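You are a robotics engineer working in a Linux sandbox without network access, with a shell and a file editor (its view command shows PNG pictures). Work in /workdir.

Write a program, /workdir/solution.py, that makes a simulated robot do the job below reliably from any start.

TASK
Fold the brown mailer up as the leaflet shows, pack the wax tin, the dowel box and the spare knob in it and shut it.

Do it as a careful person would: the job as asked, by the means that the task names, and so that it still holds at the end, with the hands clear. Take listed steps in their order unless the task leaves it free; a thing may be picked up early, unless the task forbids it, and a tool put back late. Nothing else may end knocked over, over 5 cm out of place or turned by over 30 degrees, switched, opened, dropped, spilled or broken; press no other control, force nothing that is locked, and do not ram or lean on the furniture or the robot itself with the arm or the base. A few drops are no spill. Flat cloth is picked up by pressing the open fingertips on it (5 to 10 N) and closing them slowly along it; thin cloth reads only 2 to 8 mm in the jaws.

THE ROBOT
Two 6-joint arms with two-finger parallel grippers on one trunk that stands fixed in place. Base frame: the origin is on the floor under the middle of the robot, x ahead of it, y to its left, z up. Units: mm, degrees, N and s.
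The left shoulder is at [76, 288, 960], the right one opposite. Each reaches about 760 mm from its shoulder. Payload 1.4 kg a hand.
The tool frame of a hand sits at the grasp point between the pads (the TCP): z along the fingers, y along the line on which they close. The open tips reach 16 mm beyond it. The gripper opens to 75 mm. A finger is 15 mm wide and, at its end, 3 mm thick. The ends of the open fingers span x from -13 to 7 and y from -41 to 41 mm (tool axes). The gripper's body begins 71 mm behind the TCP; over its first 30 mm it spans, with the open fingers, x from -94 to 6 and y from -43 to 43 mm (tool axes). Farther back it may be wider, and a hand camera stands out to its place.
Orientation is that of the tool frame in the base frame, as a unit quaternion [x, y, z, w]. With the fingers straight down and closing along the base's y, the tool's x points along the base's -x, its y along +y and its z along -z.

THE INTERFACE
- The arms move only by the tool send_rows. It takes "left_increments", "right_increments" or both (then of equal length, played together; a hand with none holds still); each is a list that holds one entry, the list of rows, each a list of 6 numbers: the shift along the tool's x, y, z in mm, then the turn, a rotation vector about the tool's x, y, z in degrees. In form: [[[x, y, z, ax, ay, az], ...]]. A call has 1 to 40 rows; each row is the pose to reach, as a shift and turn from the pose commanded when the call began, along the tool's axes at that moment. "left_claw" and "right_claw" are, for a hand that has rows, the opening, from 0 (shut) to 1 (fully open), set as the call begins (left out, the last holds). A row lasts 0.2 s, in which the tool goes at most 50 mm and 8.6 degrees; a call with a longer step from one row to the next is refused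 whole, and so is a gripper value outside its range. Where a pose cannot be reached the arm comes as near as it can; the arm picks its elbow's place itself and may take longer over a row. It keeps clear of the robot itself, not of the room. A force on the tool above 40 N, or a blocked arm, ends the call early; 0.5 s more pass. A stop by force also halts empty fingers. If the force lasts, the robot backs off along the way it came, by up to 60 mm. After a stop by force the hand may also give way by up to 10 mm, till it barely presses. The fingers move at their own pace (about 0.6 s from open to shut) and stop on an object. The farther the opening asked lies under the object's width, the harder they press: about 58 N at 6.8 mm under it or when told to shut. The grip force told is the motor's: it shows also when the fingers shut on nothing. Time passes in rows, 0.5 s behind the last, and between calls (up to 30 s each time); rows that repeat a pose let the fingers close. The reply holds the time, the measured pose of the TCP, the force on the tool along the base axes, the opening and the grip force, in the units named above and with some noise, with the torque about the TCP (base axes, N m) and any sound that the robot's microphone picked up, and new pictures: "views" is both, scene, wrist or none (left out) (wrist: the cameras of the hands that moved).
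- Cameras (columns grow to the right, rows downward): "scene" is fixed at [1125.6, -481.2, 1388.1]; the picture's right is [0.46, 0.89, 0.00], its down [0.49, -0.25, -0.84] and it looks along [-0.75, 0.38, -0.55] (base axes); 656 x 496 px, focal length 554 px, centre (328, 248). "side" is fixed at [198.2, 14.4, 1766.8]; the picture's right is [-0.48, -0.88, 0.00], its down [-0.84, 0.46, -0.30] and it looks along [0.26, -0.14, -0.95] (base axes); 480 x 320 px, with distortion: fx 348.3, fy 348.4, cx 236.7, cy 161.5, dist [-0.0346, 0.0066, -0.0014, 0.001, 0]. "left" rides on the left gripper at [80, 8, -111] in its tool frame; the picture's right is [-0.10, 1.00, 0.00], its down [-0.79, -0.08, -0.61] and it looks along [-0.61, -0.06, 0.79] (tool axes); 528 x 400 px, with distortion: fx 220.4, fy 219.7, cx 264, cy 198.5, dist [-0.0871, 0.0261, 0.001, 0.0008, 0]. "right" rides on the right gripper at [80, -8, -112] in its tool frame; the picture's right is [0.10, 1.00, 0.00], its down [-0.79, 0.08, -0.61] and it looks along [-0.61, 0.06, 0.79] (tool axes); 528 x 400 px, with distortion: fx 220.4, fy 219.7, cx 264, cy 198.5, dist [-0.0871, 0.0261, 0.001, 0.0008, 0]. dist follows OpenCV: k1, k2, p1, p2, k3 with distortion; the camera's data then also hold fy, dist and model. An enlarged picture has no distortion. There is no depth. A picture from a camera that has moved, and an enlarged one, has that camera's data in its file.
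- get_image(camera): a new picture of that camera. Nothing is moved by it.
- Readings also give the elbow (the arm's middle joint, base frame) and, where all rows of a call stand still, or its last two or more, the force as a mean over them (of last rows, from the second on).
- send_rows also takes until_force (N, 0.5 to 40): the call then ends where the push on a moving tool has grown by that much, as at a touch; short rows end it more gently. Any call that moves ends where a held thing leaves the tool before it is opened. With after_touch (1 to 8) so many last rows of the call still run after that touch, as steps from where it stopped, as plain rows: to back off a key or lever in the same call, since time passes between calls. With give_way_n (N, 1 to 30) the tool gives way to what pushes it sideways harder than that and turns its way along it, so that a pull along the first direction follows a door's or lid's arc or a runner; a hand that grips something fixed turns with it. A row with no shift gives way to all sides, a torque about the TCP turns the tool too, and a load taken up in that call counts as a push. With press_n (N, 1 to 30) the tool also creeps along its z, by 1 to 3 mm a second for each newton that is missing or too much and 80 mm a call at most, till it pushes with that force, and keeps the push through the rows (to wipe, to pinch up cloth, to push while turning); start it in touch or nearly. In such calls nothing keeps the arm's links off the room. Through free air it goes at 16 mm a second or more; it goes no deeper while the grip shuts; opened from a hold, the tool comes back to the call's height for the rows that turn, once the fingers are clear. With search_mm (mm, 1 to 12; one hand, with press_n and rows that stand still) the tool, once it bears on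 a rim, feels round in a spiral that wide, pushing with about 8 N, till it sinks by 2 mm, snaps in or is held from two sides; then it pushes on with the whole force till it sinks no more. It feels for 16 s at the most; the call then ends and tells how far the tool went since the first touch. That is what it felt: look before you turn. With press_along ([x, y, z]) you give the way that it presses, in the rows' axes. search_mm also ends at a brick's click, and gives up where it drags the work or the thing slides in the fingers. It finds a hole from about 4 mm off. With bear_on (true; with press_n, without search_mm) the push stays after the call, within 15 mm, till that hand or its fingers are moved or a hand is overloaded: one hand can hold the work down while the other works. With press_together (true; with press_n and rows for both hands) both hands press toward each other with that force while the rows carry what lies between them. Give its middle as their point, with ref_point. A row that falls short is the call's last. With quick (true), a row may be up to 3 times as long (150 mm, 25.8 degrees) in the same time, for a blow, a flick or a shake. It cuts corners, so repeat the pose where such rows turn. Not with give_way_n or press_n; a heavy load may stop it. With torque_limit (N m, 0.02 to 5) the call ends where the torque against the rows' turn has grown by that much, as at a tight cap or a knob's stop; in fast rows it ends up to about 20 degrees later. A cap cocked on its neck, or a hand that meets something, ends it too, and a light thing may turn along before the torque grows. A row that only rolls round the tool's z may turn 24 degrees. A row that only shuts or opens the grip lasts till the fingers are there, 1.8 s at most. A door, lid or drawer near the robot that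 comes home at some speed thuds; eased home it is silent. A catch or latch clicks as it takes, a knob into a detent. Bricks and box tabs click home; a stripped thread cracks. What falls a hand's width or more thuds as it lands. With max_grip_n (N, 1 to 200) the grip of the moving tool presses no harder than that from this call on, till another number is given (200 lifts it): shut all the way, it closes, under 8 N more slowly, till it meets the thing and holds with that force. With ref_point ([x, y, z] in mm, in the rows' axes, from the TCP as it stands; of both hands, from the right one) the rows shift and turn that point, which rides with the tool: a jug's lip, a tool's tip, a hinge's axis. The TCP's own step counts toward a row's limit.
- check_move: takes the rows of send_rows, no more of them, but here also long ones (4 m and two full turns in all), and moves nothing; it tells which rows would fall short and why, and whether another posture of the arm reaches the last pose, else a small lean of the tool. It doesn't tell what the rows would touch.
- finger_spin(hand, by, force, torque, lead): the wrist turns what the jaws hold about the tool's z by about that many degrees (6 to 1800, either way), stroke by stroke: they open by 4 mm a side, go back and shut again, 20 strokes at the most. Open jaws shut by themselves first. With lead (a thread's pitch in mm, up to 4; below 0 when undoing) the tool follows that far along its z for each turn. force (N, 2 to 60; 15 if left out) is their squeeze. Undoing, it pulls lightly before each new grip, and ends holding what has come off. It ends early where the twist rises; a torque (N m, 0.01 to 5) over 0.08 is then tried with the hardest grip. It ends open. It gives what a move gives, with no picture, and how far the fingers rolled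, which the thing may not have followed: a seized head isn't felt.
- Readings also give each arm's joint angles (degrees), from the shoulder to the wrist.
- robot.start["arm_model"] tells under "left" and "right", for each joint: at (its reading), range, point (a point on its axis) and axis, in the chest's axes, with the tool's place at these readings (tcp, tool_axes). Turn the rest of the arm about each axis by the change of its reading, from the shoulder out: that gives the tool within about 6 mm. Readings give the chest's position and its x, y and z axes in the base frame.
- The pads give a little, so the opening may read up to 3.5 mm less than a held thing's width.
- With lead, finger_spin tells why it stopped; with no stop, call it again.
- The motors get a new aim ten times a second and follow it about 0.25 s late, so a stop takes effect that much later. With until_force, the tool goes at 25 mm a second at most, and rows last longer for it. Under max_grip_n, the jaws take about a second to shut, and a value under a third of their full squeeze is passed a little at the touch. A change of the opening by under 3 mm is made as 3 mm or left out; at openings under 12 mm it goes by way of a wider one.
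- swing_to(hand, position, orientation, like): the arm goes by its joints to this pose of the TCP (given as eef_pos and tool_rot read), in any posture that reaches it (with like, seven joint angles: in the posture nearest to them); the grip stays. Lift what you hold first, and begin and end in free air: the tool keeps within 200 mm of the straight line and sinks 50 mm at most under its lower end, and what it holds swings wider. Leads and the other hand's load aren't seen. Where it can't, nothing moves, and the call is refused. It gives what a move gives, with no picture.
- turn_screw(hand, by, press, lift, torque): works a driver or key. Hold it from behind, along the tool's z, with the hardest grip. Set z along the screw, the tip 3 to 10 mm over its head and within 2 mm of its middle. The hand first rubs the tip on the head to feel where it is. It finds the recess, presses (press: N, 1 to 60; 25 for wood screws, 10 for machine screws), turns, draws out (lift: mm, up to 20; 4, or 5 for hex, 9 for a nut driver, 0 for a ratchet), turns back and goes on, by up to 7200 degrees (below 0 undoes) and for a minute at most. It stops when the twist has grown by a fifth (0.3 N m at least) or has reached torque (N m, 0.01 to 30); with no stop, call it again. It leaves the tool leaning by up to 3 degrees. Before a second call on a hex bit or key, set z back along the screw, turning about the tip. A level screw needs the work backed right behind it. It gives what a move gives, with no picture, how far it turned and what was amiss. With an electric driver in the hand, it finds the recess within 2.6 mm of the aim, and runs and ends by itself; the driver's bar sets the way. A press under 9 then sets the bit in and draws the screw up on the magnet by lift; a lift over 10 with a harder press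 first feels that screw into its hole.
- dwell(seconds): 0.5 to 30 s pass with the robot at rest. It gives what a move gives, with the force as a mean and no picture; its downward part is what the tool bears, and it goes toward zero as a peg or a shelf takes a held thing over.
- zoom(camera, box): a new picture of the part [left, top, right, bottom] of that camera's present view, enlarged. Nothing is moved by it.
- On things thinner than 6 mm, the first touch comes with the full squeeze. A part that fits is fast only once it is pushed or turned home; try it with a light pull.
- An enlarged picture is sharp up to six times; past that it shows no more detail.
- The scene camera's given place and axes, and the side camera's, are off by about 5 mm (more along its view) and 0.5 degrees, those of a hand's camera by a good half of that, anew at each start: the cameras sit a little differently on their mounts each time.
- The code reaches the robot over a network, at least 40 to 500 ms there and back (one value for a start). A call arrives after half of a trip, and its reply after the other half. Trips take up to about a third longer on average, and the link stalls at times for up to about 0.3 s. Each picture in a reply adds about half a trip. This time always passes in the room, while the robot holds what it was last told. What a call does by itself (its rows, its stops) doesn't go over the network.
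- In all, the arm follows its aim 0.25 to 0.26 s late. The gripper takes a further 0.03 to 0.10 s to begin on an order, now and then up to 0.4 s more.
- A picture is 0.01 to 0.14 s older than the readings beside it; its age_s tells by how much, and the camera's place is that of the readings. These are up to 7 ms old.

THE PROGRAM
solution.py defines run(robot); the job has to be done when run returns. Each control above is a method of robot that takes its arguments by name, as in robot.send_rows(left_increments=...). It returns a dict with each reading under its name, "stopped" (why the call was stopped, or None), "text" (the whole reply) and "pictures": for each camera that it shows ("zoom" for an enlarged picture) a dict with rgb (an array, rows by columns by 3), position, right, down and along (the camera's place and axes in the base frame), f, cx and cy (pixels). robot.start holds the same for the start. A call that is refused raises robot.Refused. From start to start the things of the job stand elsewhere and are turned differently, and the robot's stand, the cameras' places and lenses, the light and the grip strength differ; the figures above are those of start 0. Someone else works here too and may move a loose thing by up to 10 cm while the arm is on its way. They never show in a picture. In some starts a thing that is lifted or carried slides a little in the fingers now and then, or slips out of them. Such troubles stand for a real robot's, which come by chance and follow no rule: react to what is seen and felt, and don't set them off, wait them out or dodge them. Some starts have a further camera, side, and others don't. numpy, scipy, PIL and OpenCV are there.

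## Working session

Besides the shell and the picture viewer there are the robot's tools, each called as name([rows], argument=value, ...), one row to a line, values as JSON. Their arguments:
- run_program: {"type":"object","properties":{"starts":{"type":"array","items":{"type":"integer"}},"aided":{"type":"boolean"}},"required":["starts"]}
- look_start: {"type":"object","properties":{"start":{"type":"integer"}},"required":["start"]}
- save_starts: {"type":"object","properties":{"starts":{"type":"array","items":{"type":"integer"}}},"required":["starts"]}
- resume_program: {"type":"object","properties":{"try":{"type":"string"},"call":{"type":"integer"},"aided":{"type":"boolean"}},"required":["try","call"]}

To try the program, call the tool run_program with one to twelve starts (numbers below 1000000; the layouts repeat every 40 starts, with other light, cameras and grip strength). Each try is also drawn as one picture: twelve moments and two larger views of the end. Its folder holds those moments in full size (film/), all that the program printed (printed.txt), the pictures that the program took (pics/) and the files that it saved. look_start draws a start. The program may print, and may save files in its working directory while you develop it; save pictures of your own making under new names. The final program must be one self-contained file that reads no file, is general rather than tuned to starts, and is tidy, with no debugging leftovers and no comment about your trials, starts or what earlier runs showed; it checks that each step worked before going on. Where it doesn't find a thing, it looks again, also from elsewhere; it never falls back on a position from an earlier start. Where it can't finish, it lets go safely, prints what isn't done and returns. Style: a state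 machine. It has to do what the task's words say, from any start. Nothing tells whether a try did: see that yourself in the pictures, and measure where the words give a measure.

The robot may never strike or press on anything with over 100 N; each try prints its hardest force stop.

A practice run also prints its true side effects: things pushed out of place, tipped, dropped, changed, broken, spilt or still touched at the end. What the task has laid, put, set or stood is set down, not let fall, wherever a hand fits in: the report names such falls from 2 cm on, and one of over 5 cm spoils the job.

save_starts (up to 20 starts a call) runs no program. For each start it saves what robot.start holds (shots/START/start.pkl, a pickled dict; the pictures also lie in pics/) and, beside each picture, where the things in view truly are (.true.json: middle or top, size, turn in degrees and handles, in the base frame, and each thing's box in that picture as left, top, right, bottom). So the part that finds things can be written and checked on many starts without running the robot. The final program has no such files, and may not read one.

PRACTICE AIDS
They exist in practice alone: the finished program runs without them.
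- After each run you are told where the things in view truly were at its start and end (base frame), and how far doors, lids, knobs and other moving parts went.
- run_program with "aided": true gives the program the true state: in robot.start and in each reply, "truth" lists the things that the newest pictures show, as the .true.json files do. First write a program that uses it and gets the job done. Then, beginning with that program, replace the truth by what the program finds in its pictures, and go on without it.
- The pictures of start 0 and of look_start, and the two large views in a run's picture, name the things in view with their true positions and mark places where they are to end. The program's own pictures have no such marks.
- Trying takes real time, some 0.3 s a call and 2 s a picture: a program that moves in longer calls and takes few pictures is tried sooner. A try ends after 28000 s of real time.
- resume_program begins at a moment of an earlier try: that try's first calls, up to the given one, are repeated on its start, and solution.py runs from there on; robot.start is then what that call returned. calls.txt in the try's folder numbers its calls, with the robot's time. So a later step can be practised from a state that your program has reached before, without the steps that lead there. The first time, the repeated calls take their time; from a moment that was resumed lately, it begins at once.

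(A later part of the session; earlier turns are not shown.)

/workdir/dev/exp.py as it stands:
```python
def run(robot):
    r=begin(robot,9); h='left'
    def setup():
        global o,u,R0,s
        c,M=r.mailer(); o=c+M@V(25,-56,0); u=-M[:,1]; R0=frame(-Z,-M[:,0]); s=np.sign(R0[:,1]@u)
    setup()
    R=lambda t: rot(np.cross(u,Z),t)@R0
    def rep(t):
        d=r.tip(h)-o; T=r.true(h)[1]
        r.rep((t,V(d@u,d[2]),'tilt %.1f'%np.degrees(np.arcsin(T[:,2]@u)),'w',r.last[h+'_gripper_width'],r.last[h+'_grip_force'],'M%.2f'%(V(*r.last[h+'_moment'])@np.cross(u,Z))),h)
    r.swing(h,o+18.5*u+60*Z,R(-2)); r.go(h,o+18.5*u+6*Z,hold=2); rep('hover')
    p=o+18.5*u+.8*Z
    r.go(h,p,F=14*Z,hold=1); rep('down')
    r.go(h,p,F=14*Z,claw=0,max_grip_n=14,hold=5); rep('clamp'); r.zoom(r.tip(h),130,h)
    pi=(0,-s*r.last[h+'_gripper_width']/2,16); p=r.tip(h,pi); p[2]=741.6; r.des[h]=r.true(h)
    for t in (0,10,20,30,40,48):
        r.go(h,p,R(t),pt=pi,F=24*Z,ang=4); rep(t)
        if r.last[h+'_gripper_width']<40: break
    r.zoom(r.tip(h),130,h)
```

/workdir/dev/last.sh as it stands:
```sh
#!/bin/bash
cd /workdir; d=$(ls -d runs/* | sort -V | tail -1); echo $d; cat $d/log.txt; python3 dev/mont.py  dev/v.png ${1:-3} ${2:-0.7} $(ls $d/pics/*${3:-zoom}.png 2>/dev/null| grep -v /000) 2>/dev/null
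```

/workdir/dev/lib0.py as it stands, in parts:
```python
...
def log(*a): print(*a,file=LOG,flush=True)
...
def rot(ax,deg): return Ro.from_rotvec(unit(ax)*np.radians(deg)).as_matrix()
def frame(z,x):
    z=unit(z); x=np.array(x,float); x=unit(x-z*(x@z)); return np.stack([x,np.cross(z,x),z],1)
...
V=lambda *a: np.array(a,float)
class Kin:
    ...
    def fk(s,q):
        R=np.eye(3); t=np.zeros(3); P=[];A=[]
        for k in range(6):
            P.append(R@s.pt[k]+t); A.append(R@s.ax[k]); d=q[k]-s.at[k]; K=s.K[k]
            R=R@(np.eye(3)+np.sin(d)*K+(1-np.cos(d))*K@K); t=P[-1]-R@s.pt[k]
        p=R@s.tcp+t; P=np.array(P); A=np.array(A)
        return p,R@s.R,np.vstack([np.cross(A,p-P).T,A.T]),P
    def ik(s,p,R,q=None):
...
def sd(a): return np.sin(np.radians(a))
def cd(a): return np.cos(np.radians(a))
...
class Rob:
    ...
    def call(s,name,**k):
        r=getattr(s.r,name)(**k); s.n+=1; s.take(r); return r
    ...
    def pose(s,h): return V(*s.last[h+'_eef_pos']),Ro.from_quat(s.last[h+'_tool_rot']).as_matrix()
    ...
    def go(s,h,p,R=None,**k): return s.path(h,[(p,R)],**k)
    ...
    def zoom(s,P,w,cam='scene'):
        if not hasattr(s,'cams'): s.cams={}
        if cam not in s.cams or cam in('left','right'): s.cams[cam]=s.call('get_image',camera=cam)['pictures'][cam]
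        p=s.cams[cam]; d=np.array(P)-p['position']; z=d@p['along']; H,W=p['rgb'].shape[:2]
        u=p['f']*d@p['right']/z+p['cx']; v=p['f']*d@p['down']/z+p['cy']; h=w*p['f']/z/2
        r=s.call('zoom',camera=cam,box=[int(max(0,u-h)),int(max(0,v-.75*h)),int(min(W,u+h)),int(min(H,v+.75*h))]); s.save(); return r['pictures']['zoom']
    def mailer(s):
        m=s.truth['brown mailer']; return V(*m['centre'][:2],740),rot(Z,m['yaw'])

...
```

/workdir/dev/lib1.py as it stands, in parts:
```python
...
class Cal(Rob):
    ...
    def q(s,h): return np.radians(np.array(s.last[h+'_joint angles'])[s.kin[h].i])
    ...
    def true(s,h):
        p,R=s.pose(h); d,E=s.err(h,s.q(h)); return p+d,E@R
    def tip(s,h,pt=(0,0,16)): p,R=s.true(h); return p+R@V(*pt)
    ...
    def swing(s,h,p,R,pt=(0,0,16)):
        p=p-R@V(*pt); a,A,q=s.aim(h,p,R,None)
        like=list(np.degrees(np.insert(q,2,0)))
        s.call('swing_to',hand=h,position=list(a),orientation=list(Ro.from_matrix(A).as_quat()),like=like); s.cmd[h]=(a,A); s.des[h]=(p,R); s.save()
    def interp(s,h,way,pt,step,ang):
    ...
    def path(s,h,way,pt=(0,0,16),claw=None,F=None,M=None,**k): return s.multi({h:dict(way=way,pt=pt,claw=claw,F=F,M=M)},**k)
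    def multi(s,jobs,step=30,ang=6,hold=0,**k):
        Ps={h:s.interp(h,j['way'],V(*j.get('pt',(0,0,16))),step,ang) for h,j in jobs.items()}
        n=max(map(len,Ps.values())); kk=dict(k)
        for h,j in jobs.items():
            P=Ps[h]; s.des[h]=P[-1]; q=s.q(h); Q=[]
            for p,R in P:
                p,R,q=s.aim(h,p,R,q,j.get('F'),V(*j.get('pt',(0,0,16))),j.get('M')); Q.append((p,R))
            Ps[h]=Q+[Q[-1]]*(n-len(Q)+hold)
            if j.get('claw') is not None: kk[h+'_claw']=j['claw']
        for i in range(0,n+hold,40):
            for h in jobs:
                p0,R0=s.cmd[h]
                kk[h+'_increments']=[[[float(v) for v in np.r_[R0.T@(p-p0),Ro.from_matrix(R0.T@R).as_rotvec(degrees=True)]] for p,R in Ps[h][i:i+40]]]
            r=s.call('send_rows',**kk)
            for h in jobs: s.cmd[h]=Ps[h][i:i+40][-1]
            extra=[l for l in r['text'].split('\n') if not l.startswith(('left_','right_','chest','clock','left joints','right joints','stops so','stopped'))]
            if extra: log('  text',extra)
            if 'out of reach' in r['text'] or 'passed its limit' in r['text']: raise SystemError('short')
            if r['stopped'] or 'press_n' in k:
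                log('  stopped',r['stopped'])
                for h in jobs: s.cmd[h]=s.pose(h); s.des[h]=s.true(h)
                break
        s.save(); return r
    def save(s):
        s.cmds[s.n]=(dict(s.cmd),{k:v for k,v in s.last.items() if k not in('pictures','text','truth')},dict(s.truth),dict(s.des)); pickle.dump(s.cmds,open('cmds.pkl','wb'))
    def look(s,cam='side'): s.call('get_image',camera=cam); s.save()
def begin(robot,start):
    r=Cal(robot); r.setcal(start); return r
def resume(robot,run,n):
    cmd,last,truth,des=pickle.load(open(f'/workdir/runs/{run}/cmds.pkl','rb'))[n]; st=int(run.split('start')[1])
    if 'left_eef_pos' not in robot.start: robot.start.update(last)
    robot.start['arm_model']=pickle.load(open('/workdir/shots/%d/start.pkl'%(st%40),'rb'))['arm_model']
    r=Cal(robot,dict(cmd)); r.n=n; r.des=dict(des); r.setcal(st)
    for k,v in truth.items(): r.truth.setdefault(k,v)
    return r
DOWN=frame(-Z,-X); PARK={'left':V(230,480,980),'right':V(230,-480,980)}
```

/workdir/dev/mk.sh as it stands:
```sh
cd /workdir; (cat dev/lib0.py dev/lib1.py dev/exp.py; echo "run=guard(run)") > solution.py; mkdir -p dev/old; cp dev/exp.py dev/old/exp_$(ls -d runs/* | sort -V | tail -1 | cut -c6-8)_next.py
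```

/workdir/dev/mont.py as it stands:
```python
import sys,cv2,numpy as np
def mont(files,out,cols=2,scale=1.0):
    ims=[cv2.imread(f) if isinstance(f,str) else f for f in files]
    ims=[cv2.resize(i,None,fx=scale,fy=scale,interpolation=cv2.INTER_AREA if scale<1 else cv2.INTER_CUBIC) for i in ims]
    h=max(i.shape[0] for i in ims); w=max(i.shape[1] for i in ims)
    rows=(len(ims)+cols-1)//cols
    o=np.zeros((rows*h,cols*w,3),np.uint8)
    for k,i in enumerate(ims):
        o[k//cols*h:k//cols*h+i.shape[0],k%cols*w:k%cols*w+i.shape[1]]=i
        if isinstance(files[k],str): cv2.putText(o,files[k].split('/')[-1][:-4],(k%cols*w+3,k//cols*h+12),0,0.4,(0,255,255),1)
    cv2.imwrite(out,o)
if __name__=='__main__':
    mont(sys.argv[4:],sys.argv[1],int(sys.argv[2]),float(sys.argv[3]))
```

run_program(starts=[9], aided=true)

```text
start 9: the program ran to its end; ended at 0 s after 1 calls; force stops 0; side effects: none; picture: runs/022_start9/film.png
truly, at the start (base frame, mm): brown mailer middle [321.0, 111.0, 741.0], turned -61.0 degrees; wax tin middle [451.0, 451.0, 750.0], turned 166.0 degrees; brown mailer inside top [325.0, 113.0, 742.0], turned -61.0 degrees; dowel box middle [268.0, -310.0, 750.0], turned -151.0 degrees; spare knob middle [451.0, -114.0, 751.0], turned 59.0 degrees; brown mailer left back ear middle [336.0, 254.0, 741.0], turned to 0.0 degrees (shut 90.0, open 0.0); brown mailer back wall middle [394.0, 151.0, 741.0], turned to -0.0 degrees (shut 90.0, open 0.0); brown mailer left outer wall middle [263.0, 219.0, 741.0], turned to -0.0 degrees (shut 90.0, open 0.0); brown mailer left wall top middle [249.0, 245.0, 741.0], turned to 0.0 degrees (shut 90.0, open 0.0); brown mailer left lid wing middle [416.0, 285.0, 741.0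], turned to 0.0 degrees (shut 90.0, open 0.0); brown mailer right front ear middle [306.0, -31.0, 741.0], turned to -0.0 degrees (shut 90.0, open 0.0); brown mailer left inner wall middle [235.0, 270.0, 741.0], turned to 0.0 degrees (shut 90.0, open 0.0); brown mailer lid middle [466.0, 190.0, 741.0], turned to -0.0 degrees (shut 90.0, open 0.0); brown mailer right inner wall middle [408.0, -48.0, 741.0], turned to 0.0 degrees (shut 90.0, open 0.0); brown mailer left front ear middle [193.0, 176.0, 741.0], turned to -0.0 degrees (shut 90.0, open 0.0); brown mailer right wall top middle [394.0, -23.0, 741.0], turned to 0.0 degrees (shut 90.0, open 0.0)
truly, at the end (base frame, mm): brown mailer middle [321.0, 111.0, 741.0], turned -61.0 degrees; wax tin middle [451.0, 451.0, 750.0], turned 166.0 degrees; brown mailer inside top [325.0, 113.0, 742.0], turned -61.0 degrees; dowel box middle [268.0, -310.0, 750.0], turned -151.0 degrees; spare knob middle [451.0, -114.0, 751.0], turned 59.0 degrees; brown mailer left back ear middle [336.0, 254.0, 741.0], turned to 0.0 degrees (shut 90.0, open 0.0); brown mailer back wall middle [394.0, 151.0, 741.0], turned to -0.0 degrees (shut 90.0, open 0.0); brown mailer left outer wall middle [263.0, 219.0, 741.0], turned to -0.0 degrees (shut 90.0, open 0.0); brown mailer left wall top middle [249.0, 245.0, 741.0], turned to 0.0 degrees (shut 90.0, open 0.0); brown mailer left lid wing middle [416.0, 285.0, 741.0], turned to 0.0 degrees (shut 90.0, open 0.0); brown mailer right front ear middle [306.0, -31.0, 741.0], turned to -0.0 degrees (shut 90.0, open 0.0); brown mailer left inner wall middle [235.0, 270.0, 741.0], turned to 0.0 degrees (shut 90.0, open 0.0); brown mailer lid middle [466.0, 190.0, 741.0], turned to -0.0 degrees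 (shut 90.0, open 0.0); brown mailer right inner wall middle [408.0, -48.0, 741.0], turned to 0.0 degrees (shut 90.0, open 0.0); brown mailer left front ear middle [193.0, 176.0, 741.0], turned to -0.0 degrees (shut 90.0, open 0.0); brown mailer right wall top middle [394.0, -23.0, 741.0], turned to 0.0 degrees (shut 90.0, open 0.0)
truly, parts that move: brown mailer left back ear turns from 90 (shut) to 0 (open) degrees: 0 at the start, 0 to 0 on the way, 0 at the end; brown mailer back wall turns from 90 (shut) to 0 (open) degrees: -0 at the start, -0 to -0 on the way, -0 at the end; brown mailer left outer wall turns from 90 (shut) to 0 (open) degrees: -0 at the start, -0 to -0 on the way, -0 at the end; brown mailer left wall top turns from 90 (shut) to 0 (open) degrees: 0 at the start, 0 to 0 on the way, 0 at the end; brown mailer left lid wing turns from 90 (shut) to 0 (open) degrees: 0 at the start, 0 to 0 on the way, 0 at the end; brown mailer right front ear turns from 90 (shut) to 0 (open) degrees: -0 at the start, -0 to -0 on the way, -0 at the end; brown mailer left inner wall turns from 90 (shut) to 0 (open) degrees: 0 at the start, 0 to 0 on the way, 0 at the end; brown mailer lid turns from 90 (shut) to 0 (open) degrees: -0 at the start, -0 to -0 on the way, -0 at the end
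```

```bash
cd /workdir; sh dev/last.sh
```

```text
runs/022_start9
         ~^^^^^^^
  File "solution.py", line 198, in run
 Refused('it found no way there; nothing moved')
```

```bash
cd /workdir; head -12 runs/015_start9/calls.txt | cut -c1-220; python3 - <<'EOF'
import re
s=open('dev/lib1.py').read()
s=s.replace("""        s.call('swing_to',hand=h,position=list(a),orientation=list(Ro.from_matrix(A).as_quat()),like=like); s.cmd[h]=(a,A); s.des[h]=(p,R); s.save()""",
"""        try: s.call('swing_to',hand=h,position=list(a),orientation=list(Ro.from_matrix(A).as_quat()))
        except s.r.Refused as e:
            log('  swing refused',e,like); return s.joint(h,p,R)
        s.cmd[h]=(a,A); s.des[h]=(p,R); s.save()
    def joint(s,h,p,R):
        K=s.kin[h]; q0=s.q(h); q1=K.ik(p,R)[0]; p0=K.fk(q0)[0]
        s.path(h,[(p0+(p-p0)*t,K.fk(q0+(q1-q0)*t)[1]) for t in np.linspace(0,1,9)[1:]],pt=(0,0,0),step=45,ang=8)""")
open('dev/lib1.py','w').write(s)
EOF
cat >> dev/exp.py <<'EOF'
    if r.truth['front wall']['now']<30: return
    r.go(h,p+8*Z,R(48),pt=pi,claw=1,hold=3); rep('open')
    r.go(h,o+25*u+70*Z,R(0)); r.look(); rep('away'); setup()
    a=r.truth['front wall']['now']
    A=lambda rad,a: o+rad*(u*cd(a)+Z*sd(a))+1*Z
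    r.go(h,A(28,a)+40*Z,R(-25),claw=.6);r.go(h,A(28,a)+3*Z); rep('straddle')
    r.go(h,A(28,55),claw=0,max_grip_n=200,hold=4); rep('pinch'); r.zoom(r.tip(h),130,h)
    for am in (70,90,105,120,135,150):
        r.path(h,[(A(28,a),R(a-90)) for a in range(max(65,am-50),am+1,5)],claw=0); rep(('fold',am))
        r.path(h,[(A(28,a),R(a-90)) for a in range(am,max(60,am-31),-5)]); rep('  back')
        r.go(h,A(28,max(65,am-30)),claw=.5,hold=3); rep('free'); r.go(h,A(28,max(65,am-30)),claw=0,hold=3)
EOF
sh dev/mk.sh
```

```text
1 1.2 s swing_to
2 3.6 s send_rows
3 4.4 s send_rows
4 5.2 s send_rows
5 6.0 s send_rows
6 6.8 s send_rows
7 6.9 s get_image
8 7.1 s zoom
9 7.2 s get_image
10 7.4 s zoom
11 8.9 s send_rows
12 9.0 s get_image
```

run_program(starts=[9], aided=true)

```text
start 9: the program ran to its end; ended at 2 s after 2 calls; force stops 0; side effects: none; picture: runs/023_start9/film.png
truly, at the start (base frame, mm): brown mailer middle [321.0, 111.0, 741.0], turned -61.0 degrees; wax tin middle [451.0, 451.0, 750.0], turned 166.0 degrees; brown mailer inside top [325.0, 113.0, 742.0], turned -61.0 degrees; dowel box middle [268.0, -310.0, 750.0], turned -151.0 degrees; spare knob middle [451.0, -114.0, 751.0], turned 59.0 degrees; brown mailer left back ear middle [336.0, 254.0, 741.0], turned to 0.0 degrees (shut 90.0, open 0.0); brown mailer back wall middle [394.0, 151.0, 741.0], turned to -0.0 degrees (shut 90.0, open 0.0); brown mailer left outer wall middle [263.0, 219.0, 741.0], turned to -0.0 degrees (shut 90.0, open 0.0); brown mailer left wall top middle [249.0, 245.0, 741.0], turned to 0.0 degrees (shut 90.0, open 0.0); brown mailer left lid wing middle [416.0, 285.0, 741.0], turned to 0.0 degrees (shut 90.0, open 0.0); brown mailer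 right front ear middle [306.0, -31.0, 741.0], turned to -0.0 degrees (shut 90.0, open 0.0); brown mailer left inner wall middle [235.0, 270.0, 741.0], turned to 0.0 degrees (shut 90.0, open 0.0); brown mailer lid middle [466.0, 190.0, 741.0], turned to -0.0 degrees (shut 90.0, open 0.0); brown mailer right inner wall middle [408.0, -48.0, 741.0], turned to 0.0 degrees (shut 90.0, open 0.0); brown mailer left front ear middle [193.0, 176.0, 741.0], turned to -0.0 degrees (shut 90.0, open 0.0); brown mailer right wall top middle [394.0, -23.0, 741.0], turned to 0.0 degrees (shut 90.0, open 0.0)
truly, at the end (base frame, mm): brown mailer middle [321.0, 111.0, 741.0], turned -61.0 degrees; wax tin middle [451.0, 451.0, 750.0], turned 166.0 degrees; brown mailer inside top [325.0, 113.0, 742.0], turned -61.0 degrees; dowel box middle [268.0, -310.0, 750.0], turned -151.0 degrees; spare knob middle [451.0, -114.0, 751.0], turned 59.0 degrees; brown mailer front wall middle [249.0, 72.0, 741.0], turned to 0.0 degrees (shut 90.0, open 0.0); brown mailer right front ear middle [306.0, -31.0, 741.0], turned to -0.0 degrees (shut 90.0, open 0.0); brown mailer left front ear middle [193.0, 176.0, 741.0], turned to -0.0 degrees (shut 90.0, open 0.0); brown mailer right outer wall middle [380.0, 3.0, 741.0], turned to -0.0 degrees (shut 90.0, open 0.0); brown mailer back wall middle [394.0, 151.0, 741.0], turned to -0.0 degrees (shut 90.0, open 0.0); brown mailer left outer wall middle [263.0, 219.0, 741.0], turned to -0.0 degrees (shut 90.0, open 0.0); brown mailer right wall top middle [394.0, -23.0, 741.0], turned to 0.0 degrees (shut 90.0, open 0.0); brown mailer left wall top middle [249.0, 245.0, 741.0], turned to 0.0 degrees (shut 90.0, open 0.0); brown mailer right back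 ear middle [449.0, 47.0, 741.0], turned to 0.0 degrees (shut 90.0, open 0.0); brown mailer right inner wall middle [408.0, -48.0, 741.0], turned to 0.0 degrees (shut 90.0, open 0.0); brown mailer left back ear middle [336.0, 254.0, 741.0], turned to 0.0 degrees (shut 90.0, open 0.0)
truly, parts that move: brown mailer left back ear turns from 90 (shut) to 0 (open) degrees: 0 at the start, 0 to 0 on the way, 0 at the end; brown mailer back wall turns from 90 (shut) to 0 (open) degrees: -0 at the start, -0 to -0 on the way, -0 at the end; brown mailer left outer wall turns from 90 (shut) to 0 (open) degrees: -0 at the start, -0 to -0 on the way, -0 at the end; brown mailer left wall top turns from 90 (shut) to 0 (open) degrees: 0 at the start, 0 to 0 on the way, 0 at the end; brown mailer left lid wing turns from 90 (shut) to 0 (open) degrees: 0 at the start, 0 to 0 on the way, 0 at the end; brown mailer right front ear turns from 90 (shut) to 0 (open) degrees: -0 at the start, -0 to -0 on the way, -0 at the end; brown mailer left inner wall turns from 90 (shut) to 0 (open) degrees: 0 at the start, 0 to 0 on the way, 0 at the end; brown mailer lid turns from 90 (shut) to 0 (open) degrees: -0 at the start, -0 to -0 on the way, -0 at the end
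```

```bash
cd /workdir; sh dev/last.sh
```

```text
runs/023_start9
  swing refused it found no way there; nothing moved [np.float64(52.21232097215792), np.float64(29.635922592972165), np.float64(0.0), np.float64(106.00862054318463), np.float64(44.048310245772484), np.float64(91.97410781145155), np.float64(-8.791805969503882)]
  text ['left hand out of reach, approached as far as the arm can: row 8 (row 8: the arm would meet the other arm; short by 13.0 mm and 4.0 degrees)']
         ~~~~~~^^^^^^^^^^^^^^^^^^^^^^^^^^^^^^^^^^^^^^^^^^^^^^^^^^^^^^^^^^^^^^^^^^^^^^^^^^^^^^^^^^
  File "solution.py", line 51, in call
 SystemError('short')
```

```bash
cd /workdir; sed -i "s/^    setup()\$/    setup(); r.swing('right',PARK['right'],DOWN)/" dev/exp.py; sh dev/mk.sh
```

```text
(no output)
```

run_program(starts=[9], aided=true)

```text
start 9: the program ran to its end; ended at 18 s after 13 calls; force stops 0; side effects: care box is still touched; picture: runs/024_start9/film.png
truly, at the start (base frame, mm): brown mailer middle [321.0, 111.0, 741.0], turned -61.0 degrees; wax tin middle [451.0, 451.0, 750.0], turned 166.0 degrees; brown mailer inside top [325.0, 113.0, 742.0], turned -61.0 degrees; dowel box middle [268.0, -310.0, 750.0], turned -151.0 degrees; spare knob middle [451.0, -114.0, 751.0], turned 59.0 degrees; brown mailer left back ear middle [336.0, 254.0, 741.0], turned to 0.0 degrees (shut 90.0, open 0.0); brown mailer back wall middle [394.0, 151.0, 741.0], turned to -0.0 degrees (shut 90.0, open 0.0); brown mailer left outer wall middle [263.0, 219.0, 741.0], turned to -0.0 degrees (shut 90.0, open 0.0); brown mailer left wall top middle [249.0, 245.0, 741.0], turned to 0.0 degrees (shut 90.0, open 0.0); brown mailer left lid wing middle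 [416.0, 285.0, 741.0], turned to 0.0 degrees (shut 90.0, open 0.0); brown mailer right front ear middle [306.0, -31.0, 741.0], turned to -0.0 degrees (shut 90.0, open 0.0); brown mailer left inner wall middle [235.0, 270.0, 741.0], turned to 0.0 degrees (shut 90.0, open 0.0); brown mailer lid middle [466.0, 190.0, 741.0], turned to -0.0 degrees (shut 90.0, open 0.0); brown mailer right inner wall middle [408.0, -48.0, 741.0], turned to 0.0 degrees (shut 90.0, open 0.0); brown mailer left front ear middle [193.0, 176.0, 741.0], turned to -0.0 degrees (shut 90.0, open 0.0); brown mailer right wall top middle [394.0, -23.0, 741.0], turned to 0.0 degrees (shut 90.0, open 0.0)
truly, at the end (base frame, mm): brown mailer middle [319.0, 109.0, 741.0], turned -62.0 degrees; wax tin middle [451.0, 451.0, 750.0], turned 166.0 degrees; brown mailer inside top [323.0, 111.0, 742.0], turned -62.0 degrees; dowel box middle [268.0, -310.0, 750.0], turned -151.0 degrees; spare knob middle [451.0, -114.0, 751.0], turned 59.0 degrees; brown mailer front wall middle [247.0, 70.0, 744.0], turned to 6.5 degrees (shut 90.0, open 0.0); brown mailer right front ear middle [304.0, -33.0, 744.0], turned to 0.0 degrees (shut 90.0, open 0.0); brown mailer right outer wall middle [378.0, 1.0, 741.0], turned to 0.0 degrees (shut 90.0, open 0.0); brown mailer right wall top middle [392.0, -25.0, 741.0], turned to -0.0 degrees (shut 90.0, open 0.0); brown mailer back wall middle [392.0, 149.0, 741.0], turned to 0.0 degrees (shut 90.0, open 0.0); brown mailer left front ear middle [191.0, 174.0, 744.0], turned to 0.0 degrees (shut 90.0, open 0.0); brown mailer right back ear middle [447.0, 44.0, 741.0], turned to 0.0 degrees (shut 90.0, open 0.0); brown mailer left outer wall middle [260.0, 217.0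, 741.0], turned to 0.0 degrees (shut 90.0, open 0.0); brown mailer right inner wall middle [405.0, -50.0, 741.0], turned to -0.0 degrees (shut 90.0, open 0.0); brown mailer left wall top middle [246.0, 243.0, 741.0], turned to 0.0 degrees (shut 90.0, open 0.0); brown mailer left back ear middle [334.0, 252.0, 741.0], turned to 0.0 degrees (shut 90.0, open 0.0)
truly, parts that move: brown mailer left back ear turns from 90 (shut) to 0 (open) degrees: 0 at the start, 0 to 0 on the way, 0 at the end; brown mailer back wall turns from 90 (shut) to 0 (open) degrees: -0 at the start, -0 to -0 on the way, 0 at the end; brown mailer left outer wall turns from 90 (shut) to 0 (open) degrees: -0 at the start, -0 to -0 on the way, 0 at the end; brown mailer left wall top turns from 90 (shut) to 0 (open) degrees: 0 at the start, 0 to 0 on the way, 0 at the end; brown mailer left lid wing turns from 90 (shut) to 0 (open) degrees: 0 at the start, 0 to 0 on the way, 0 at the end; brown mailer right front ear turns from 90 (shut) to 0 (open) degrees: -0 at the start, -0 to -0 on the way, 0 at the end; brown mailer left inner wall turns from 90 (shut) to 0 (open) degrees: 0 at the start, 0 to 0 on the way, 0 at the end; brown mailer lid turns from 90 (shut) to 0 (open) degrees: -0 at the start, -0 to -0 on the way, -0 at the end
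```

```bash
cd /workdir; sh dev/last.sh
```

```text
runs/024_start9
3 hover [20.5  7. ] tilt -1.7 w 74.9 0.0 M-0.01 e [-1.5 -1.5  1.3] F [-0.2 -1.8  0.8] 321,111,741,-61 
4 down [20.3  0.5] tilt -1.5 w 74.9 0.1 M0.20 e [-2.2  2.5  5.8] F [-0.5  1.2 11.1] 321,111,741,-61 
5 clamp [22.   0.5] tilt -1.6 w 62.3 8.9 M-0.34 e [-3.9  1.9  5.9] F [-1.4 -2.8 12.2] 320,110,741,-61 
8 0 [23.7  0.6] tilt 0.4 w 62.3 9.1 M-0.62 e [ 3.3 12.7  8.7] F [-1.7  1.9 17.4] 320,110,741,-61 fw=2
9 10 [21.3  6.1] tilt 10.0 w 61.9 13.6 M-0.70 e [-7.3 10.  10. ] F [-0.4 -0.9 20.1] 320,110,741,-61 fw=14
10 20 [18.  10.3] tilt 19.0 w 61.2 9.5 M-0.63 e [-19.6   8.3  14. ] F [-3.1  0.6 21.8] 320,111,741,-61 fw=25
11 30 [5.9 7.5] tilt 26.1 w 31.2 0.0 M-0.16 e [-24.2   9.   15.5] F [-0.7  2.1 18.2] 319,110,741,-62 fw=6
```

```bash
cd /workdir; cat > dev/exp.py <<'EOF'
def run(robot):
    r=begin(robot,9); h='left'
    def setup():
        global o,u,R0,s
        c,M=r.mailer(); o=c+M@V(25,-56,0); u=-M[:,1]; R0=frame(-Z,-M[:,0]); s=np.sign(R0[:,1]@u)
    setup(); r.swing('right',PARK['right'],DOWN)
    R=lambda t: rot(np.cross(u,Z),t)@R0
    def rep(t):
        d=r.tip(h)-o; T=r.true(h)[1]; w=r.last[h+'_gripper_width']; a=r.tip(h,(0,-s*w/2,16))-o; b=r.tip(h,(0,s*w/2,16))-o
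        r.rep((t,'in',V(a@u,a[2]),'out',V(b@u,b[2]),'tilt %.1f'%np.degrees(np.arcsin(T[:,2]@u)),'w',w,r.last[h+'_gripper_width'] and r.last[h+'_grip_force'],'M%.2f'%(V(*r.last[h+'_moment'])@np.cross(u,Z))),h)
    r.swing(h,o+17.5*u+60*Z,R(0))
    for G in (6,6,8):
        r.go(h,o+17.5*u+20*Z,R(0),claw=1); r.go(h,o+17.5*u+6*Z,hold=2); rep('hover')
        p=o+17.5*u+.8*Z
        r.go(h,p,F=18*Z,hold=1); rep('down')
        r.go(h,p,F=18*Z,claw=0,max_grip_n=G,hold=6); rep('clamp')
        pi=(0,-s*r.last[h+'_gripper_width']/2,16); p=r.tip(h,pi); p[2]=741.6; r.des[h]=r.true(h)
        for t in (2,10,17,24,31,40,48):
            r.go(h,p,R(t),pt=pi,F=26*Z,ang=4); rep(t)
            if r.last[h+'_gripper_width']<40 or (t>5 and r.truth['front wall']['now']<t-3): break
        ok=r.truth['front wall']['now']>35
        r.go(h,p+8*Z,pt=pi,claw=1,hold=3); rep('open')
        r.go(h,o+25*u+70*Z,R(0)); r.look(); rep('away'); setup()
        if ok: break
    else: return
    a=r.truth['front wall']['now']
    A=lambda rad,a: o+rad*(u*cd(a)+Z*sd(a))+1*Z
    r.go(h,A(28,a)+40*Z,R(-25),claw=.6);r.go(h,A(28,a)+3*Z); rep('straddle')
    r.go(h,A(28,55),claw=0,max_grip_n=200,hold=4); rep('pinch'); r.zoom(r.tip(h),130,h)
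    for am in (70,90,105,120,135,150):
        r.path(h,[(A(28,a),R(a-90)) for a in range(max(65,am-50),am+1,5)],claw=0); rep(('fold',am))
        r.path(h,[(A(28,a),R(a-90)) for a in range(am,max(60,am-31),-5)]); rep('  back')
        r.go(h,A(28,max(65,am-30)),claw=.5,hold=3); rep('free'); r.go(h,A(28,max(65,am-30)),claw=0,hold=3)
EOF
sh dev/mk.sh
```

```text
(no output)
```

run_program(starts=[9], aided=true)

```text
start 9: the program ran to its end; ended at 49 s after 29 calls; force stops 0; side effects: none; picture: runs/025_start9/film.png
truly, at the start (base frame, mm): brown mailer middle [321.0, 111.0, 741.0], turned -61.0 degrees; wax tin middle [451.0, 451.0, 750.0], turned 166.0 degrees; brown mailer inside top [325.0, 113.0, 742.0], turned -61.0 degrees; dowel box middle [268.0, -310.0, 750.0], turned -151.0 degrees; spare knob middle [451.0, -114.0, 751.0], turned 59.0 degrees; brown mailer left back ear middle [336.0, 254.0, 741.0], turned to 0.0 degrees (shut 90.0, open 0.0); brown mailer back wall middle [394.0, 151.0, 741.0], turned to -0.0 degrees (shut 90.0, open 0.0); brown mailer left outer wall middle [263.0, 219.0, 741.0], turned to -0.0 degrees (shut 90.0, open 0.0); brown mailer left wall top middle [249.0, 245.0, 741.0], turned to 0.0 degrees (shut 90.0, open 0.0); brown mailer left lid wing middle [416.0, 285.0, 741.0], turned to 0.0 degrees (shut 90.0, open 0.0); brown mailer right front ear middle [306.0, -31.0, 741.0], turned to -0.0 degrees (shut 90.0, open 0.0); brown mailer left inner wall middle [235.0, 270.0, 741.0], turned to 0.0 degrees (shut 90.0, open 0.0); brown mailer lid middle [466.0, 190.0, 741.0], turned to -0.0 degrees (shut 90.0, open 0.0); brown mailer right inner wall middle [408.0, -48.0, 741.0], turned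 to 0.0 degrees (shut 90.0, open 0.0); brown mailer left front ear middle [193.0, 176.0, 741.0], turned to -0.0 degrees (shut 90.0, open 0.0); brown mailer right wall top middle [394.0, -23.0, 741.0], turned to 0.0 degrees (shut 90.0, open 0.0)
truly, at the end (base frame, mm): brown mailer middle [317.0, 107.0, 741.0], turned -61.0 degrees; wax tin middle [451.0, 451.0, 750.0], turned 166.0 degrees; brown mailer inside top [321.0, 109.0, 742.0], turned -61.0 degrees; dowel box middle [268.0, -310.0, 750.0], turned -151.0 degrees; spare knob middle [451.0, -114.0, 751.0], turned 59.0 degrees; brown mailer front wall middle [245.0, 68.0, 741.0], turned to 0.0 degrees (shut 90.0, open 0.0); brown mailer right front ear middle [302.0, -35.0, 741.0], turned to 0.2 degrees (shut 90.0, open 0.0); brown mailer right outer wall middle [376.0, -1.0, 741.0], turned to 0.1 degrees (shut 90.0, open 0.0); brown mailer left front ear middle [189.0, 172.0, 741.0], turned to 0.1 degrees (shut 90.0, open 0.0); brown mailer right wall top middle [390.0, -26.0, 741.0], turned to -0.0 degrees (shut 90.0, open 0.0); brown mailer back wall middle [390.0, 147.0, 741.0], turned to -0.0 degrees (shut 90.0, open 0.0); brown mailer left outer wall middle [258.0, 215.0, 741.0], turned to 0.1 degrees (shut 90.0, open 0.0); brown mailer right inner wall middle [404.0, -52.0, 741.0], turned to -0.0 degrees (shut 90.0, open 0.0); brown mailer right back ear middle [445.0, 43.0, 741.0], turned to 0.1 degrees (shut 90.0, open 0.0); brown mailer left wall top middle [244.0, 241.0, 741.0], turned to 0.0 degrees (shut 90.0, open 0.0); brown mailer left back ear middle [332.0, 250.0, 741.0], turned to 0.0 degrees (shut 90.0, open 0.0)
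truly, parts that move: brown mailer left back ear turns from 90 (shut) to 0 (open) degrees: 0 at the start, 0 to 0 on the way, 0 at the end; brown mailer back wall turns from 90 (shut) to 0 (open) degrees: -0 at the start, -0 to -0 on the way, -0 at the end; brown mailer left outer wall turns from 90 (shut) to 0 (open) degrees: -0 at the start, -0 to 0.1 on the way, 0.1 at the end; brown mailer left wall top turns from 90 (shut) to 0 (open) degrees: 0 at the start, 0 to 0 on the way, 0 at the end; brown mailer left lid wing turns from 90 (shut) to 0 (open) degrees: 0 at the start, 0 to 0 on the way, 0 at the end; brown mailer right front ear turns from 90 (shut) to 0 (open) degrees: -0 at the start, -0 to 0.2 on the way, 0.2 at the end; brown mailer left inner wall turns from 90 (shut) to 0 (open) degrees: 0 at the start, 0 to 0 on the way, 0 at the end; brown mailer lid turns from 90 (shut) to 0 (open) degrees: -0 at the start, -0 to -0 on the way, -0 at the end
```

```bash
cd /workdir; sh dev/last.sh
```

```text
runs/025_start9
4 hover in [-19.2   6.9] out [55.7  6.8] tilt -0.0 w 74.9 0.1 M-0.00 e [-0.6 -0.9  1.2] F [-1.   0.   0.4] 321,111,741,-61 
5 down in [-20.3   0.5] out [54.6  0.2] tilt -0.2 w 74.9 0.1 M-0.63 e [-3.   4.8  7.2] F [-2.8 -1.1 18.6] 321,111,741,-61 
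6 clamp in [-11.    0.8] out [47.9  0.7] tilt -0.1 w 58.9 5.2 M0.00 e [-4.1  4.1  7.6] F [ 0.8 -0.8 18.1] 323,112,741,-61 
7 2 in [-5.9  0.4] out [36.3  1.4] tilt 1.4 w 42.2 1.0 M-0.48 e [ 5.3 14.1  8.7] F [ 2.7  0.8 20.8] 322,111,741,-61 
8 10 in [-3.3  0.9] out [20.8  4.1] tilt 7.7 w 24.3 0.1 M-0.28 e [-0.1 12.8  7.7] F [ 2.3  2.2 18.9] 320,110,741,-61 
9 open in [-18.    6.7] out [55.7 19.9] tilt 10.2 w 74.9 0.1 M0.01 e [-0.9 -0.4 -1.1] F [ 0.5 -0.3  0. ] 321,110,741,-61 
11 away in [-12.9  68.1] out [62.  68.4] tilt 0.2 w 74.9 0.0 M0.00 e [ 1.5 -1.8 -1.4] F [ 1.6 -1.5 -0.9] 321,110,741,-61 
13 hover in [-19.7   5.4] out [55.2  5.7] tilt 0.3 w 74.9 0.0 M-0.03 e [-0.2 -0.2 -0.1] F [-0.3  0.2  0.6] 321,110,741,-61 
14 down in [-19.8   0.4] out [54.7  0.2] tilt -0.1 w 74.5 0.0 M-0.74 e [-4.1  6.2  7.1] F [-3.1 -1.2 19.3] 321,110,741,-61 
15 clamp in [-18.1   0.4] out [51.8 -0.4] tilt -0.7 w 69.9 6.4 M-0.71 e [-3.7  6.3  6.8] F [-4.  -2.5 19.5] 321,110,741,-61 
16 2 in [-13.4  -0.1] out [43.6  1.3] tilt 1.4 w 57.0 1.4 M-0.81 e [ 5.9 14.5  8. ] F [ 0.6 -0.6 24. ] 320,110,741,-61 
17 10 in [-11.6   0.7] out [30.2  6.6] tilt 8.2 w 42.2 0.2 M-0.52 e [-0.4 13.5  7.6] F [ 2.5  1.1 19.7] 319,108,741,-61 
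18 open in [-18.8   7.4] out [54.8 21. ] tilt 10.5 w 74.9 0.0 M0.02 e [-2.6  1.3 -1.2] F [-0.1 -0.6  0. ] 319,109,741,-61 
20 away in [-11.3  68. ] out [63.6 68.1] tilt 0.1 w 74.9 0.0 M-0.02 e [-1.1 -0.7 -1.6] F [-0.4 -0.6 -0.1] 319,109,741,-61 
22 hover in [-18.7   6. ] out [56.2  6.1] tilt 0.0 w 74.9 0.0 M-0.01 e [-0.8 -1.5  0.4] F [-1.3  0.8  0.3] 319,109,741,-61 
23 down in [-19.5   0.8] out [55.   0.6] tilt -0.2 w 74.5 0.0 M-0.64 e [-4.   5.2  7.6] F [-2.9 -3.  17.5] 319,109,741,-61 
24 clamp in [-16.    0.7] out [51.3  0.5] tilt -0.2 w 67.3 9.5 M-0.58 e [-3.9  5.2  7.5] F [-3.1 -2.9 17.8] 320,109,741,-61 
25 2 in [-10.1   0.4] out [40.8  1.8] tilt 1.6 w 50.9 1.1 M-0.63 e [ 5.9 14.7  8.6] F [ 1.8  2.9 21.8] 318,108,741,-61 
26 10 in [-7.8  0.7] out [27.1  5.7] tilt 8.1 w 35.3 0.1 M-0.15 e [-0.3 13.1  7.4] F [ 2.5  4.3 11.2] 317,107,741,-61 
27 open in [-19.6   9.9] out [53.8 22.8] tilt 10.0 w 74.5 0.0 M-0.03 e [-0.7  1.2  1.2] F [ 0.1 -0.3 -0.2] 317,107,741,-61 
29 away in [-11.7  68.7] out [62.8 69. ] tilt 0.2 w 74.5 0.0 M0.01 e [-0.8  0.3 -0.9] F [ 0.5  0.1 -1.4] 317,107,741,-61 
```

```bash
cd /workdir; python3 - <<'EOF'
s=open('dev/exp.py').read()
a=s.index("    for G in (6,6,8):"); b=s.index("        ok=r.truth")
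s=s[:a]+'''    for G in (14,14,14,14):
        a0=r.truth.get('front wall',{}).get('now',0)
        r.go(h,o+18*u+20*Z,R(-2),claw=1); r.go(h,o+18*u+6*Z,hold=2)
        p=o+18*u+.8*Z
        r.go(h,p,F=24*Z,hold=1); rep('down')
        r.go(h,p,F=24*Z,claw=0,max_grip_n=G,hold=5); rep('clamp')
        pi=(0,-s*r.last[h+'_gripper_width']/2,16); p=r.tip(h,pi); p[2]=741.6; r.des[h]=r.true(h)
        for t in (0,10,17,24,31,40,48):
            r.go(h,p,R(t),pt=pi,F=28*Z,ang=4,max_grip_n=G if t<12 else 7,claw=0); rep(t)
            if r.last[h+'_gripper_width']<40 or (t>5 and r.truth['front wall']['now']<t-3): break
'''+s[b:]
open('dev/exp.py','w').write(s)
EOF
sh dev/mk.sh
```

```text
(no output)
```

run_program(starts=[9], aided=true)

```text
start 9: the program ran to its end; ended at 56 s after 34 calls; force stops 0; side effects: care box front is still touched; picture: runs/026_start9/film.png
truly, at the start (base frame, mm): brown mailer middle [321.0, 111.0, 741.0], turned -61.0 degrees; wax tin middle [451.0, 451.0, 750.0], turned 166.0 degrees; brown mailer inside top [325.0, 113.0, 742.0], turned -61.0 degrees; dowel box middle [268.0, -310.0, 750.0], turned -151.0 degrees; spare knob middle [451.0, -114.0, 751.0], turned 59.0 degrees; brown mailer left back ear middle [336.0, 254.0, 741.0], turned to 0.0 degrees (shut 90.0, open 0.0); brown mailer back wall middle [394.0, 151.0, 741.0], turned to -0.0 degrees (shut 90.0, open 0.0); brown mailer left outer wall middle [263.0, 219.0, 741.0], turned to -0.0 degrees (shut 90.0, open 0.0); brown mailer left wall top middle [249.0, 245.0, 741.0], turned to 0.0 degrees (shut 90.0, open 0.0); brown mailer left lid wing middle [416.0, 285.0, 741.0], turned to 0.0 degrees (shut 90.0, open 0.0); brown mailer right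 front ear middle [306.0, -31.0, 741.0], turned to -0.0 degrees (shut 90.0, open 0.0); brown mailer left inner wall middle [235.0, 270.0, 741.0], turned to 0.0 degrees (shut 90.0, open 0.0); brown mailer lid middle [466.0, 190.0, 741.0], turned to -0.0 degrees (shut 90.0, open 0.0); brown mailer right inner wall middle [408.0, -48.0, 741.0], turned to 0.0 degrees (shut 90.0, open 0.0); brown mailer left front ear middle [193.0, 176.0, 741.0], turned to -0.0 degrees (shut 90.0, open 0.0); brown mailer right wall top middle [394.0, -23.0, 741.0], turned to 0.0 degrees (shut 90.0, open 0.0)
truly, at the end (base frame, mm): brown mailer middle [326.0, 113.0, 741.0], turned -61.0 degrees; wax tin middle [451.0, 451.0, 750.0], turned 166.0 degrees; brown mailer inside top [330.0, 115.0, 742.0], turned -61.0 degrees; dowel box middle [268.0, -310.0, 750.0], turned -151.0 degrees; spare knob middle [451.0, -114.0, 751.0], turned 59.0 degrees; brown mailer front wall middle [262.0, 78.0, 761.0], turned to 49.6 degrees (shut 90.0, open 0.0); brown mailer right front ear middle [319.0, -25.0, 760.0], turned to 0.0 degrees (shut 90.0, open 0.0); brown mailer right outer wall middle [385.0, 5.0, 741.0], turned to 0.1 degrees (shut 90.0, open 0.0); brown mailer right wall top middle [400.0, -20.0, 741.0], turned to -0.0 degrees (shut 90.0, open 0.0); brown mailer left front ear middle [206.0, 182.0, 760.0], turned to 0.0 degrees (shut 90.0, open 0.0); brown mailer back wall middle [399.0, 153.0, 741.0], turned to -0.0 degrees (shut 90.0, open 0.0); brown mailer left outer wall middle [267.0, 221.0, 741.0], turned to 0.1 degrees (shut 90.0, open 0.0); brown mailer right inner wall middle [413.0, -46.0, 741.0], turned to -0.0 degrees (shut 90.0, open 0.0); brown mailer right back ear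 middle [454.0, 49.0, 741.0], turned to 0.2 degrees (shut 90.0, open 0.0); brown mailer left wall top middle [253.0, 247.0, 741.0], turned to -0.0 degrees (shut 90.0, open 0.0); brown mailer left back ear middle [341.0, 256.0, 741.0], turned to 0.1 degrees (shut 90.0, open 0.0)
truly, parts that move: brown mailer left back ear turns from 90 (shut) to 0 (open) degrees: 0 at the start, 0 to 0.1 on the way, 0.1 at the end; brown mailer back wall turns from 90 (shut) to 0 (open) degrees: -0 at the start, -0 to -0 on the way, -0 at the end; brown mailer left outer wall turns from 90 (shut) to 0 (open) degrees: -0 at the start, -0 to 0.1 on the way, 0.1 at the end; brown mailer left wall top turns from 90 (shut) to 0 (open) degrees: 0 at the start, 0 to 0 on the way, -0 at the end; brown mailer left lid wing turns from 90 (shut) to 0 (open) degrees: 0 at the start, 0 to 0 on the way, 0 at the end; brown mailer right front ear turns from 90 (shut) to 0 (open) degrees: -0 at the start, -0 to -0 on the way, 0 at the end; brown mailer left inner wall turns from 90 (shut) to 0 (open) degrees: 0 at the start, 0 to 0 on the way, 0 at the end; brown mailer lid turns from 90 (shut) to 0 (open) degrees: -0 at the start, -0 to -0 on the way, -0 at the end
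```

```bash
cd /workdir; sh dev/last.sh
```

```text
runs/026_start9
5 down in [-18.    0.3] out [56.9 -1.6] tilt -1.5 w 74.9 0.1 M0.04 e [-3.1  6.4  8.6] F [ 0.   0.3 22.2] 321,111,741,-61 
6 clamp in [-16.    0.2] out [53.8 -1.6] tilt -1.4 w 69.9 9.7 M-0.21 e [-2.7  6.8  8.5] F [-0.8 -0.3 23.1] 320,110,741,-62 
7 0 in [-15.1  -0.3] out [54.8  0.3] tilt 0.5 w 69.9 9.6 M-0.99 e [ 6.4 16.3  9.4] F [-0.3  0.3 23.8] 320,110,741,-62 fw=2
8 10 in [-16.4   0.2] out [51.9 11.7] tilt 9.6 w 69.2 12.7 M-0.91 e [-6.9 12.5 10.7] F [ 0.2 -1.6 25.4] 320,110,741,-62 fw=14
9 17 in [-14.3   0.4] out [37.7 14.8] tilt 15.4 w 54.0 0.1 M-0.59 e [-13.4  11.9  11.7] F [-1.   0.3 21.9] 320,110,741,-62 
10 open in [-17.3   8. ] out [54.2 30.3] tilt 17.3 w 74.9 0.1 M-0.01 e [-1.1 -0.3 -0.5] F [ 0.3 -1.   0.5] 321,111,741,-61 
12 away in [-13.   68.9] out [61.9 69.5] tilt 0.5 w 74.9 0.2 M0.05 e [ 0.4  0.5 -0.5] F [-1.4 -0.7 -1.1] 321,111,741,-61 
15 down in [-18.9   0.3] out [55.9 -1.5] tilt -1.4 w 74.9 0.1 M0.07 e [-2.7  7.7  8.6] F [-0.4  0.9 21.7] 321,111,741,-61 
16 clamp in [-15.  -0.] out [53.4 -1.8] tilt -1.5 w 68.4 15.5 M-0.36 e [-3.5  7.6  8.3] F [-1.8 -2.3 22.7] 320,111,741,-61 
17 0 in [-12.8  -0.1] out [55.2  0.4] tilt 0.4 w 68.0 13.5 M-0.86 e [ 5.1 15.6  9.6] F [-0.5  1.3 23.7] 320,111,741,-61 fw=2
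18 10 in [-14.9   0.3] out [51.4 11.3] tilt 9.5 w 67.3 10.8 M-0.97 e [-7.4 12.4 10.7] F [-1.6 -0.5 24.9] 320,111,741,-61 fw=14
19 17 in [-13.    0.6] out [36.2 13.7] tilt 14.9 w 50.9 0.1 M-0.45 e [-13.5  11.9  11.6] F [-0.3  1.2 21.5] 320,110,741,-62 fw=3
20 open in [-15.3   8.5] out [56.1 31.2] tilt 17.6 w 74.9 0.0 M0.07 e [-3.2  0.3  0.5] F [ 0.1  0.  -0.6] 320,110,741,-62 fw=3
22 away in [-12.5  68.5] out [62.4 68.8] tilt 0.2 w 74.9 0.1 M0.03 e [-0.4  0.7 -1.1] F [ 0.3 -1.1 -0.5] 320,110,741,-62 fw=3
25 down in [-17.3   0.6] out [57.2 -1.3] tilt -1.4 w 74.5 0.0 M-0.03 e [-3.9  7.2  8.8] F [-0.6  1.4 21.1] 320,110,741,-62 fw=3
26 clamp in [-15.    0.6] out [54.8 -1.1] tilt -1.4 w 69.9 9.7 M-0.11 e [-4.   7.5  8.9] F [-0.2 -0.7 21.2] 318,109,741,-62 fw=3
27 0 in [-13.3   0. ] out [56.6  0.3] tilt 0.2 w 69.9 9.8 M-0.78 e [ 6.2 15.3  9.5] F [ 0.1  0.9 19.6] 318,109,741,-62 fw=5
28 10 in [-15.8   0.1] out [52.4 11.5] tilt 9.5 w 69.2 13.7 M-0.87 e [-6.2 12.8 10.5] F [-1.5 -1.1 24.2] 318,109,741,-62 fw=17
29 17 in [-15.1   0.4] out [48.4 18.8] tilt 16.1 w 66.1 5.5 M-0.79 e [-16.8  10.8  13.6] F [-1.8  0.7 25.1] 319,110,741,-62 fw=25
30 24 in [-13.8   0. ] out [42.2 23.8] tilt 23.0 w 60.8 8.9 M-0.60 e [-27.5   9.5  17.6] F [-2.5  0.5 24.7] 320,110,741,-61 fw=32
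31 31 in [-13.2  -0.2] out [36.8 28.1] tilt 29.5 w 57.4 6.8 M-0.47 e [-38.3   7.7  23.8] F [-2.5  1.  23.8] 322,111,741,-61 fw=38
32 40 in [-12.7  -0.7] out [29.7 32.8] tilt 38.3 w 54.0 7.3 M-0.12 e [-51.    6.1  34.5] F [-6.8 -1.7 19.9] 323,112,741,-61 fw=45
33 48 in [-12.5  -0.8] out [22.2 35.4] tilt 46.2 w 50.2 5.3 M-0.06 e [-58.6   4.8  46.3] F [-6.4 -0.8 21.3] 326,113,741,-61 fw=50
         ~^^^^^^^
  File "solution.py", line 216, in run
 Refused('row 1 steps farther than a row can; nothing moved')
```

```bash
cd /workdir; python3 - <<'EOF'
s=open('dev/lib1.py').read()
s=s.replace("""            Ps[h]=Q+[Q[-1]]*(n-len(Q)+hold)
""","""            Ps[h]=Q
""").replace("""        for i in range(0,n+hold,40):
""","""        def split(a,b): return max(np.linalg.norm(b[0]-a[0])/45,np.degrees(Ro.from_matrix(a[1].T@b[1]).magnitude())/8)
        def mix(a,b,t): return a[0]+(b[0]-a[0])*t,a[1]@Ro.from_rotvec(Ro.from_matrix(a[1].T@b[1]).as_rotvec()*t).as_matrix()
        for h in jobs: Ps[h]=[s.cmd[h]]+Ps[h]+[Ps[h][-1]]*(n-len(Ps[h])+hold)
        cuts=[int(max(1,np.ceil(max(split(Ps[h][i],Ps[h][i+1]) for h in jobs)))) for i in range(n+hold)]
        for h in jobs: Ps[h]=[mix(Ps[h][i],Ps[h][i+1],(j+1)/c) for i,c in enumerate(cuts) for j in range(c)]
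        for i in range(0,sum(cuts),40):
""")
open('dev/lib1.py','w').write(s)
EOF
cat > dev/exp.py <<'EOF'
def run(robot):
    r=resume(robot,'026_start9',33); h='left'
    def setup():
        global o,u,R0,s
        c,M=r.mailer(); o=c+M@V(25,-56,0); u=-M[:,1]; R0=frame(-Z,-M[:,0]); s=np.sign(R0[:,1]@u)
    setup()
    R=lambda t: rot(np.cross(u,Z),t)@R0
    def rep(t):
        d=r.tip(h)-o; T=r.true(h)[1]; w=r.last[h+'_gripper_width']; a=r.tip(h)-o
        r.rep((t,V(a@u,a[2]),'tilt %.1f'%np.degrees(np.arcsin(T[:,2]@u)),'w',w,'M%.2f'%((V(*r.last[h+'_moment'])+np.cross(r.pose(h)[0]-o,r.last[h+'_force'])/1000)@np.cross(u,Z))),h)
    r.go(h,r.tip(h),F=8*Z); r.go(h,r.tip(h)+10*Z+8*u,claw=1,hold=3); rep('open')
    r.go(h,o+25*u+70*Z,R(0)); r.look(); rep('away'); setup()
    a=r.truth['front wall']['now']
    A=lambda rad,a: o+rad*(u*cd(a)+Z*sd(a))+1*Z
    r.go(h,o+32*u+50*Z,R(-20),claw=.8);r.go(h,o+30*u+16*Z); rep('straddle')
    r.path(h,[(A(26,55),R(-20))],claw=0,max_grip_n=200,hold=4); rep('pinch'); r.zoom(r.tip(h),130,h)
    for am in (75,90,105,120,135,150):
        r.path(h,[(A(26,a),R(a-90)) for a in range(max(70,am-50),am+1,5)],claw=0); rep(('fold',am))
        ab=max(65,am-30)
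        r.path(h,[(A(26,a),R(a-90)) for a in range(am,ab-1,-5)]); rep('  back')
        r.go(h,A(26,ab),claw=.6,hold=3); rep('free'); r.go(h,A(26,ab),claw=0,hold=3)
EOF
sh dev/mk.sh
```

```text
(no output)
```

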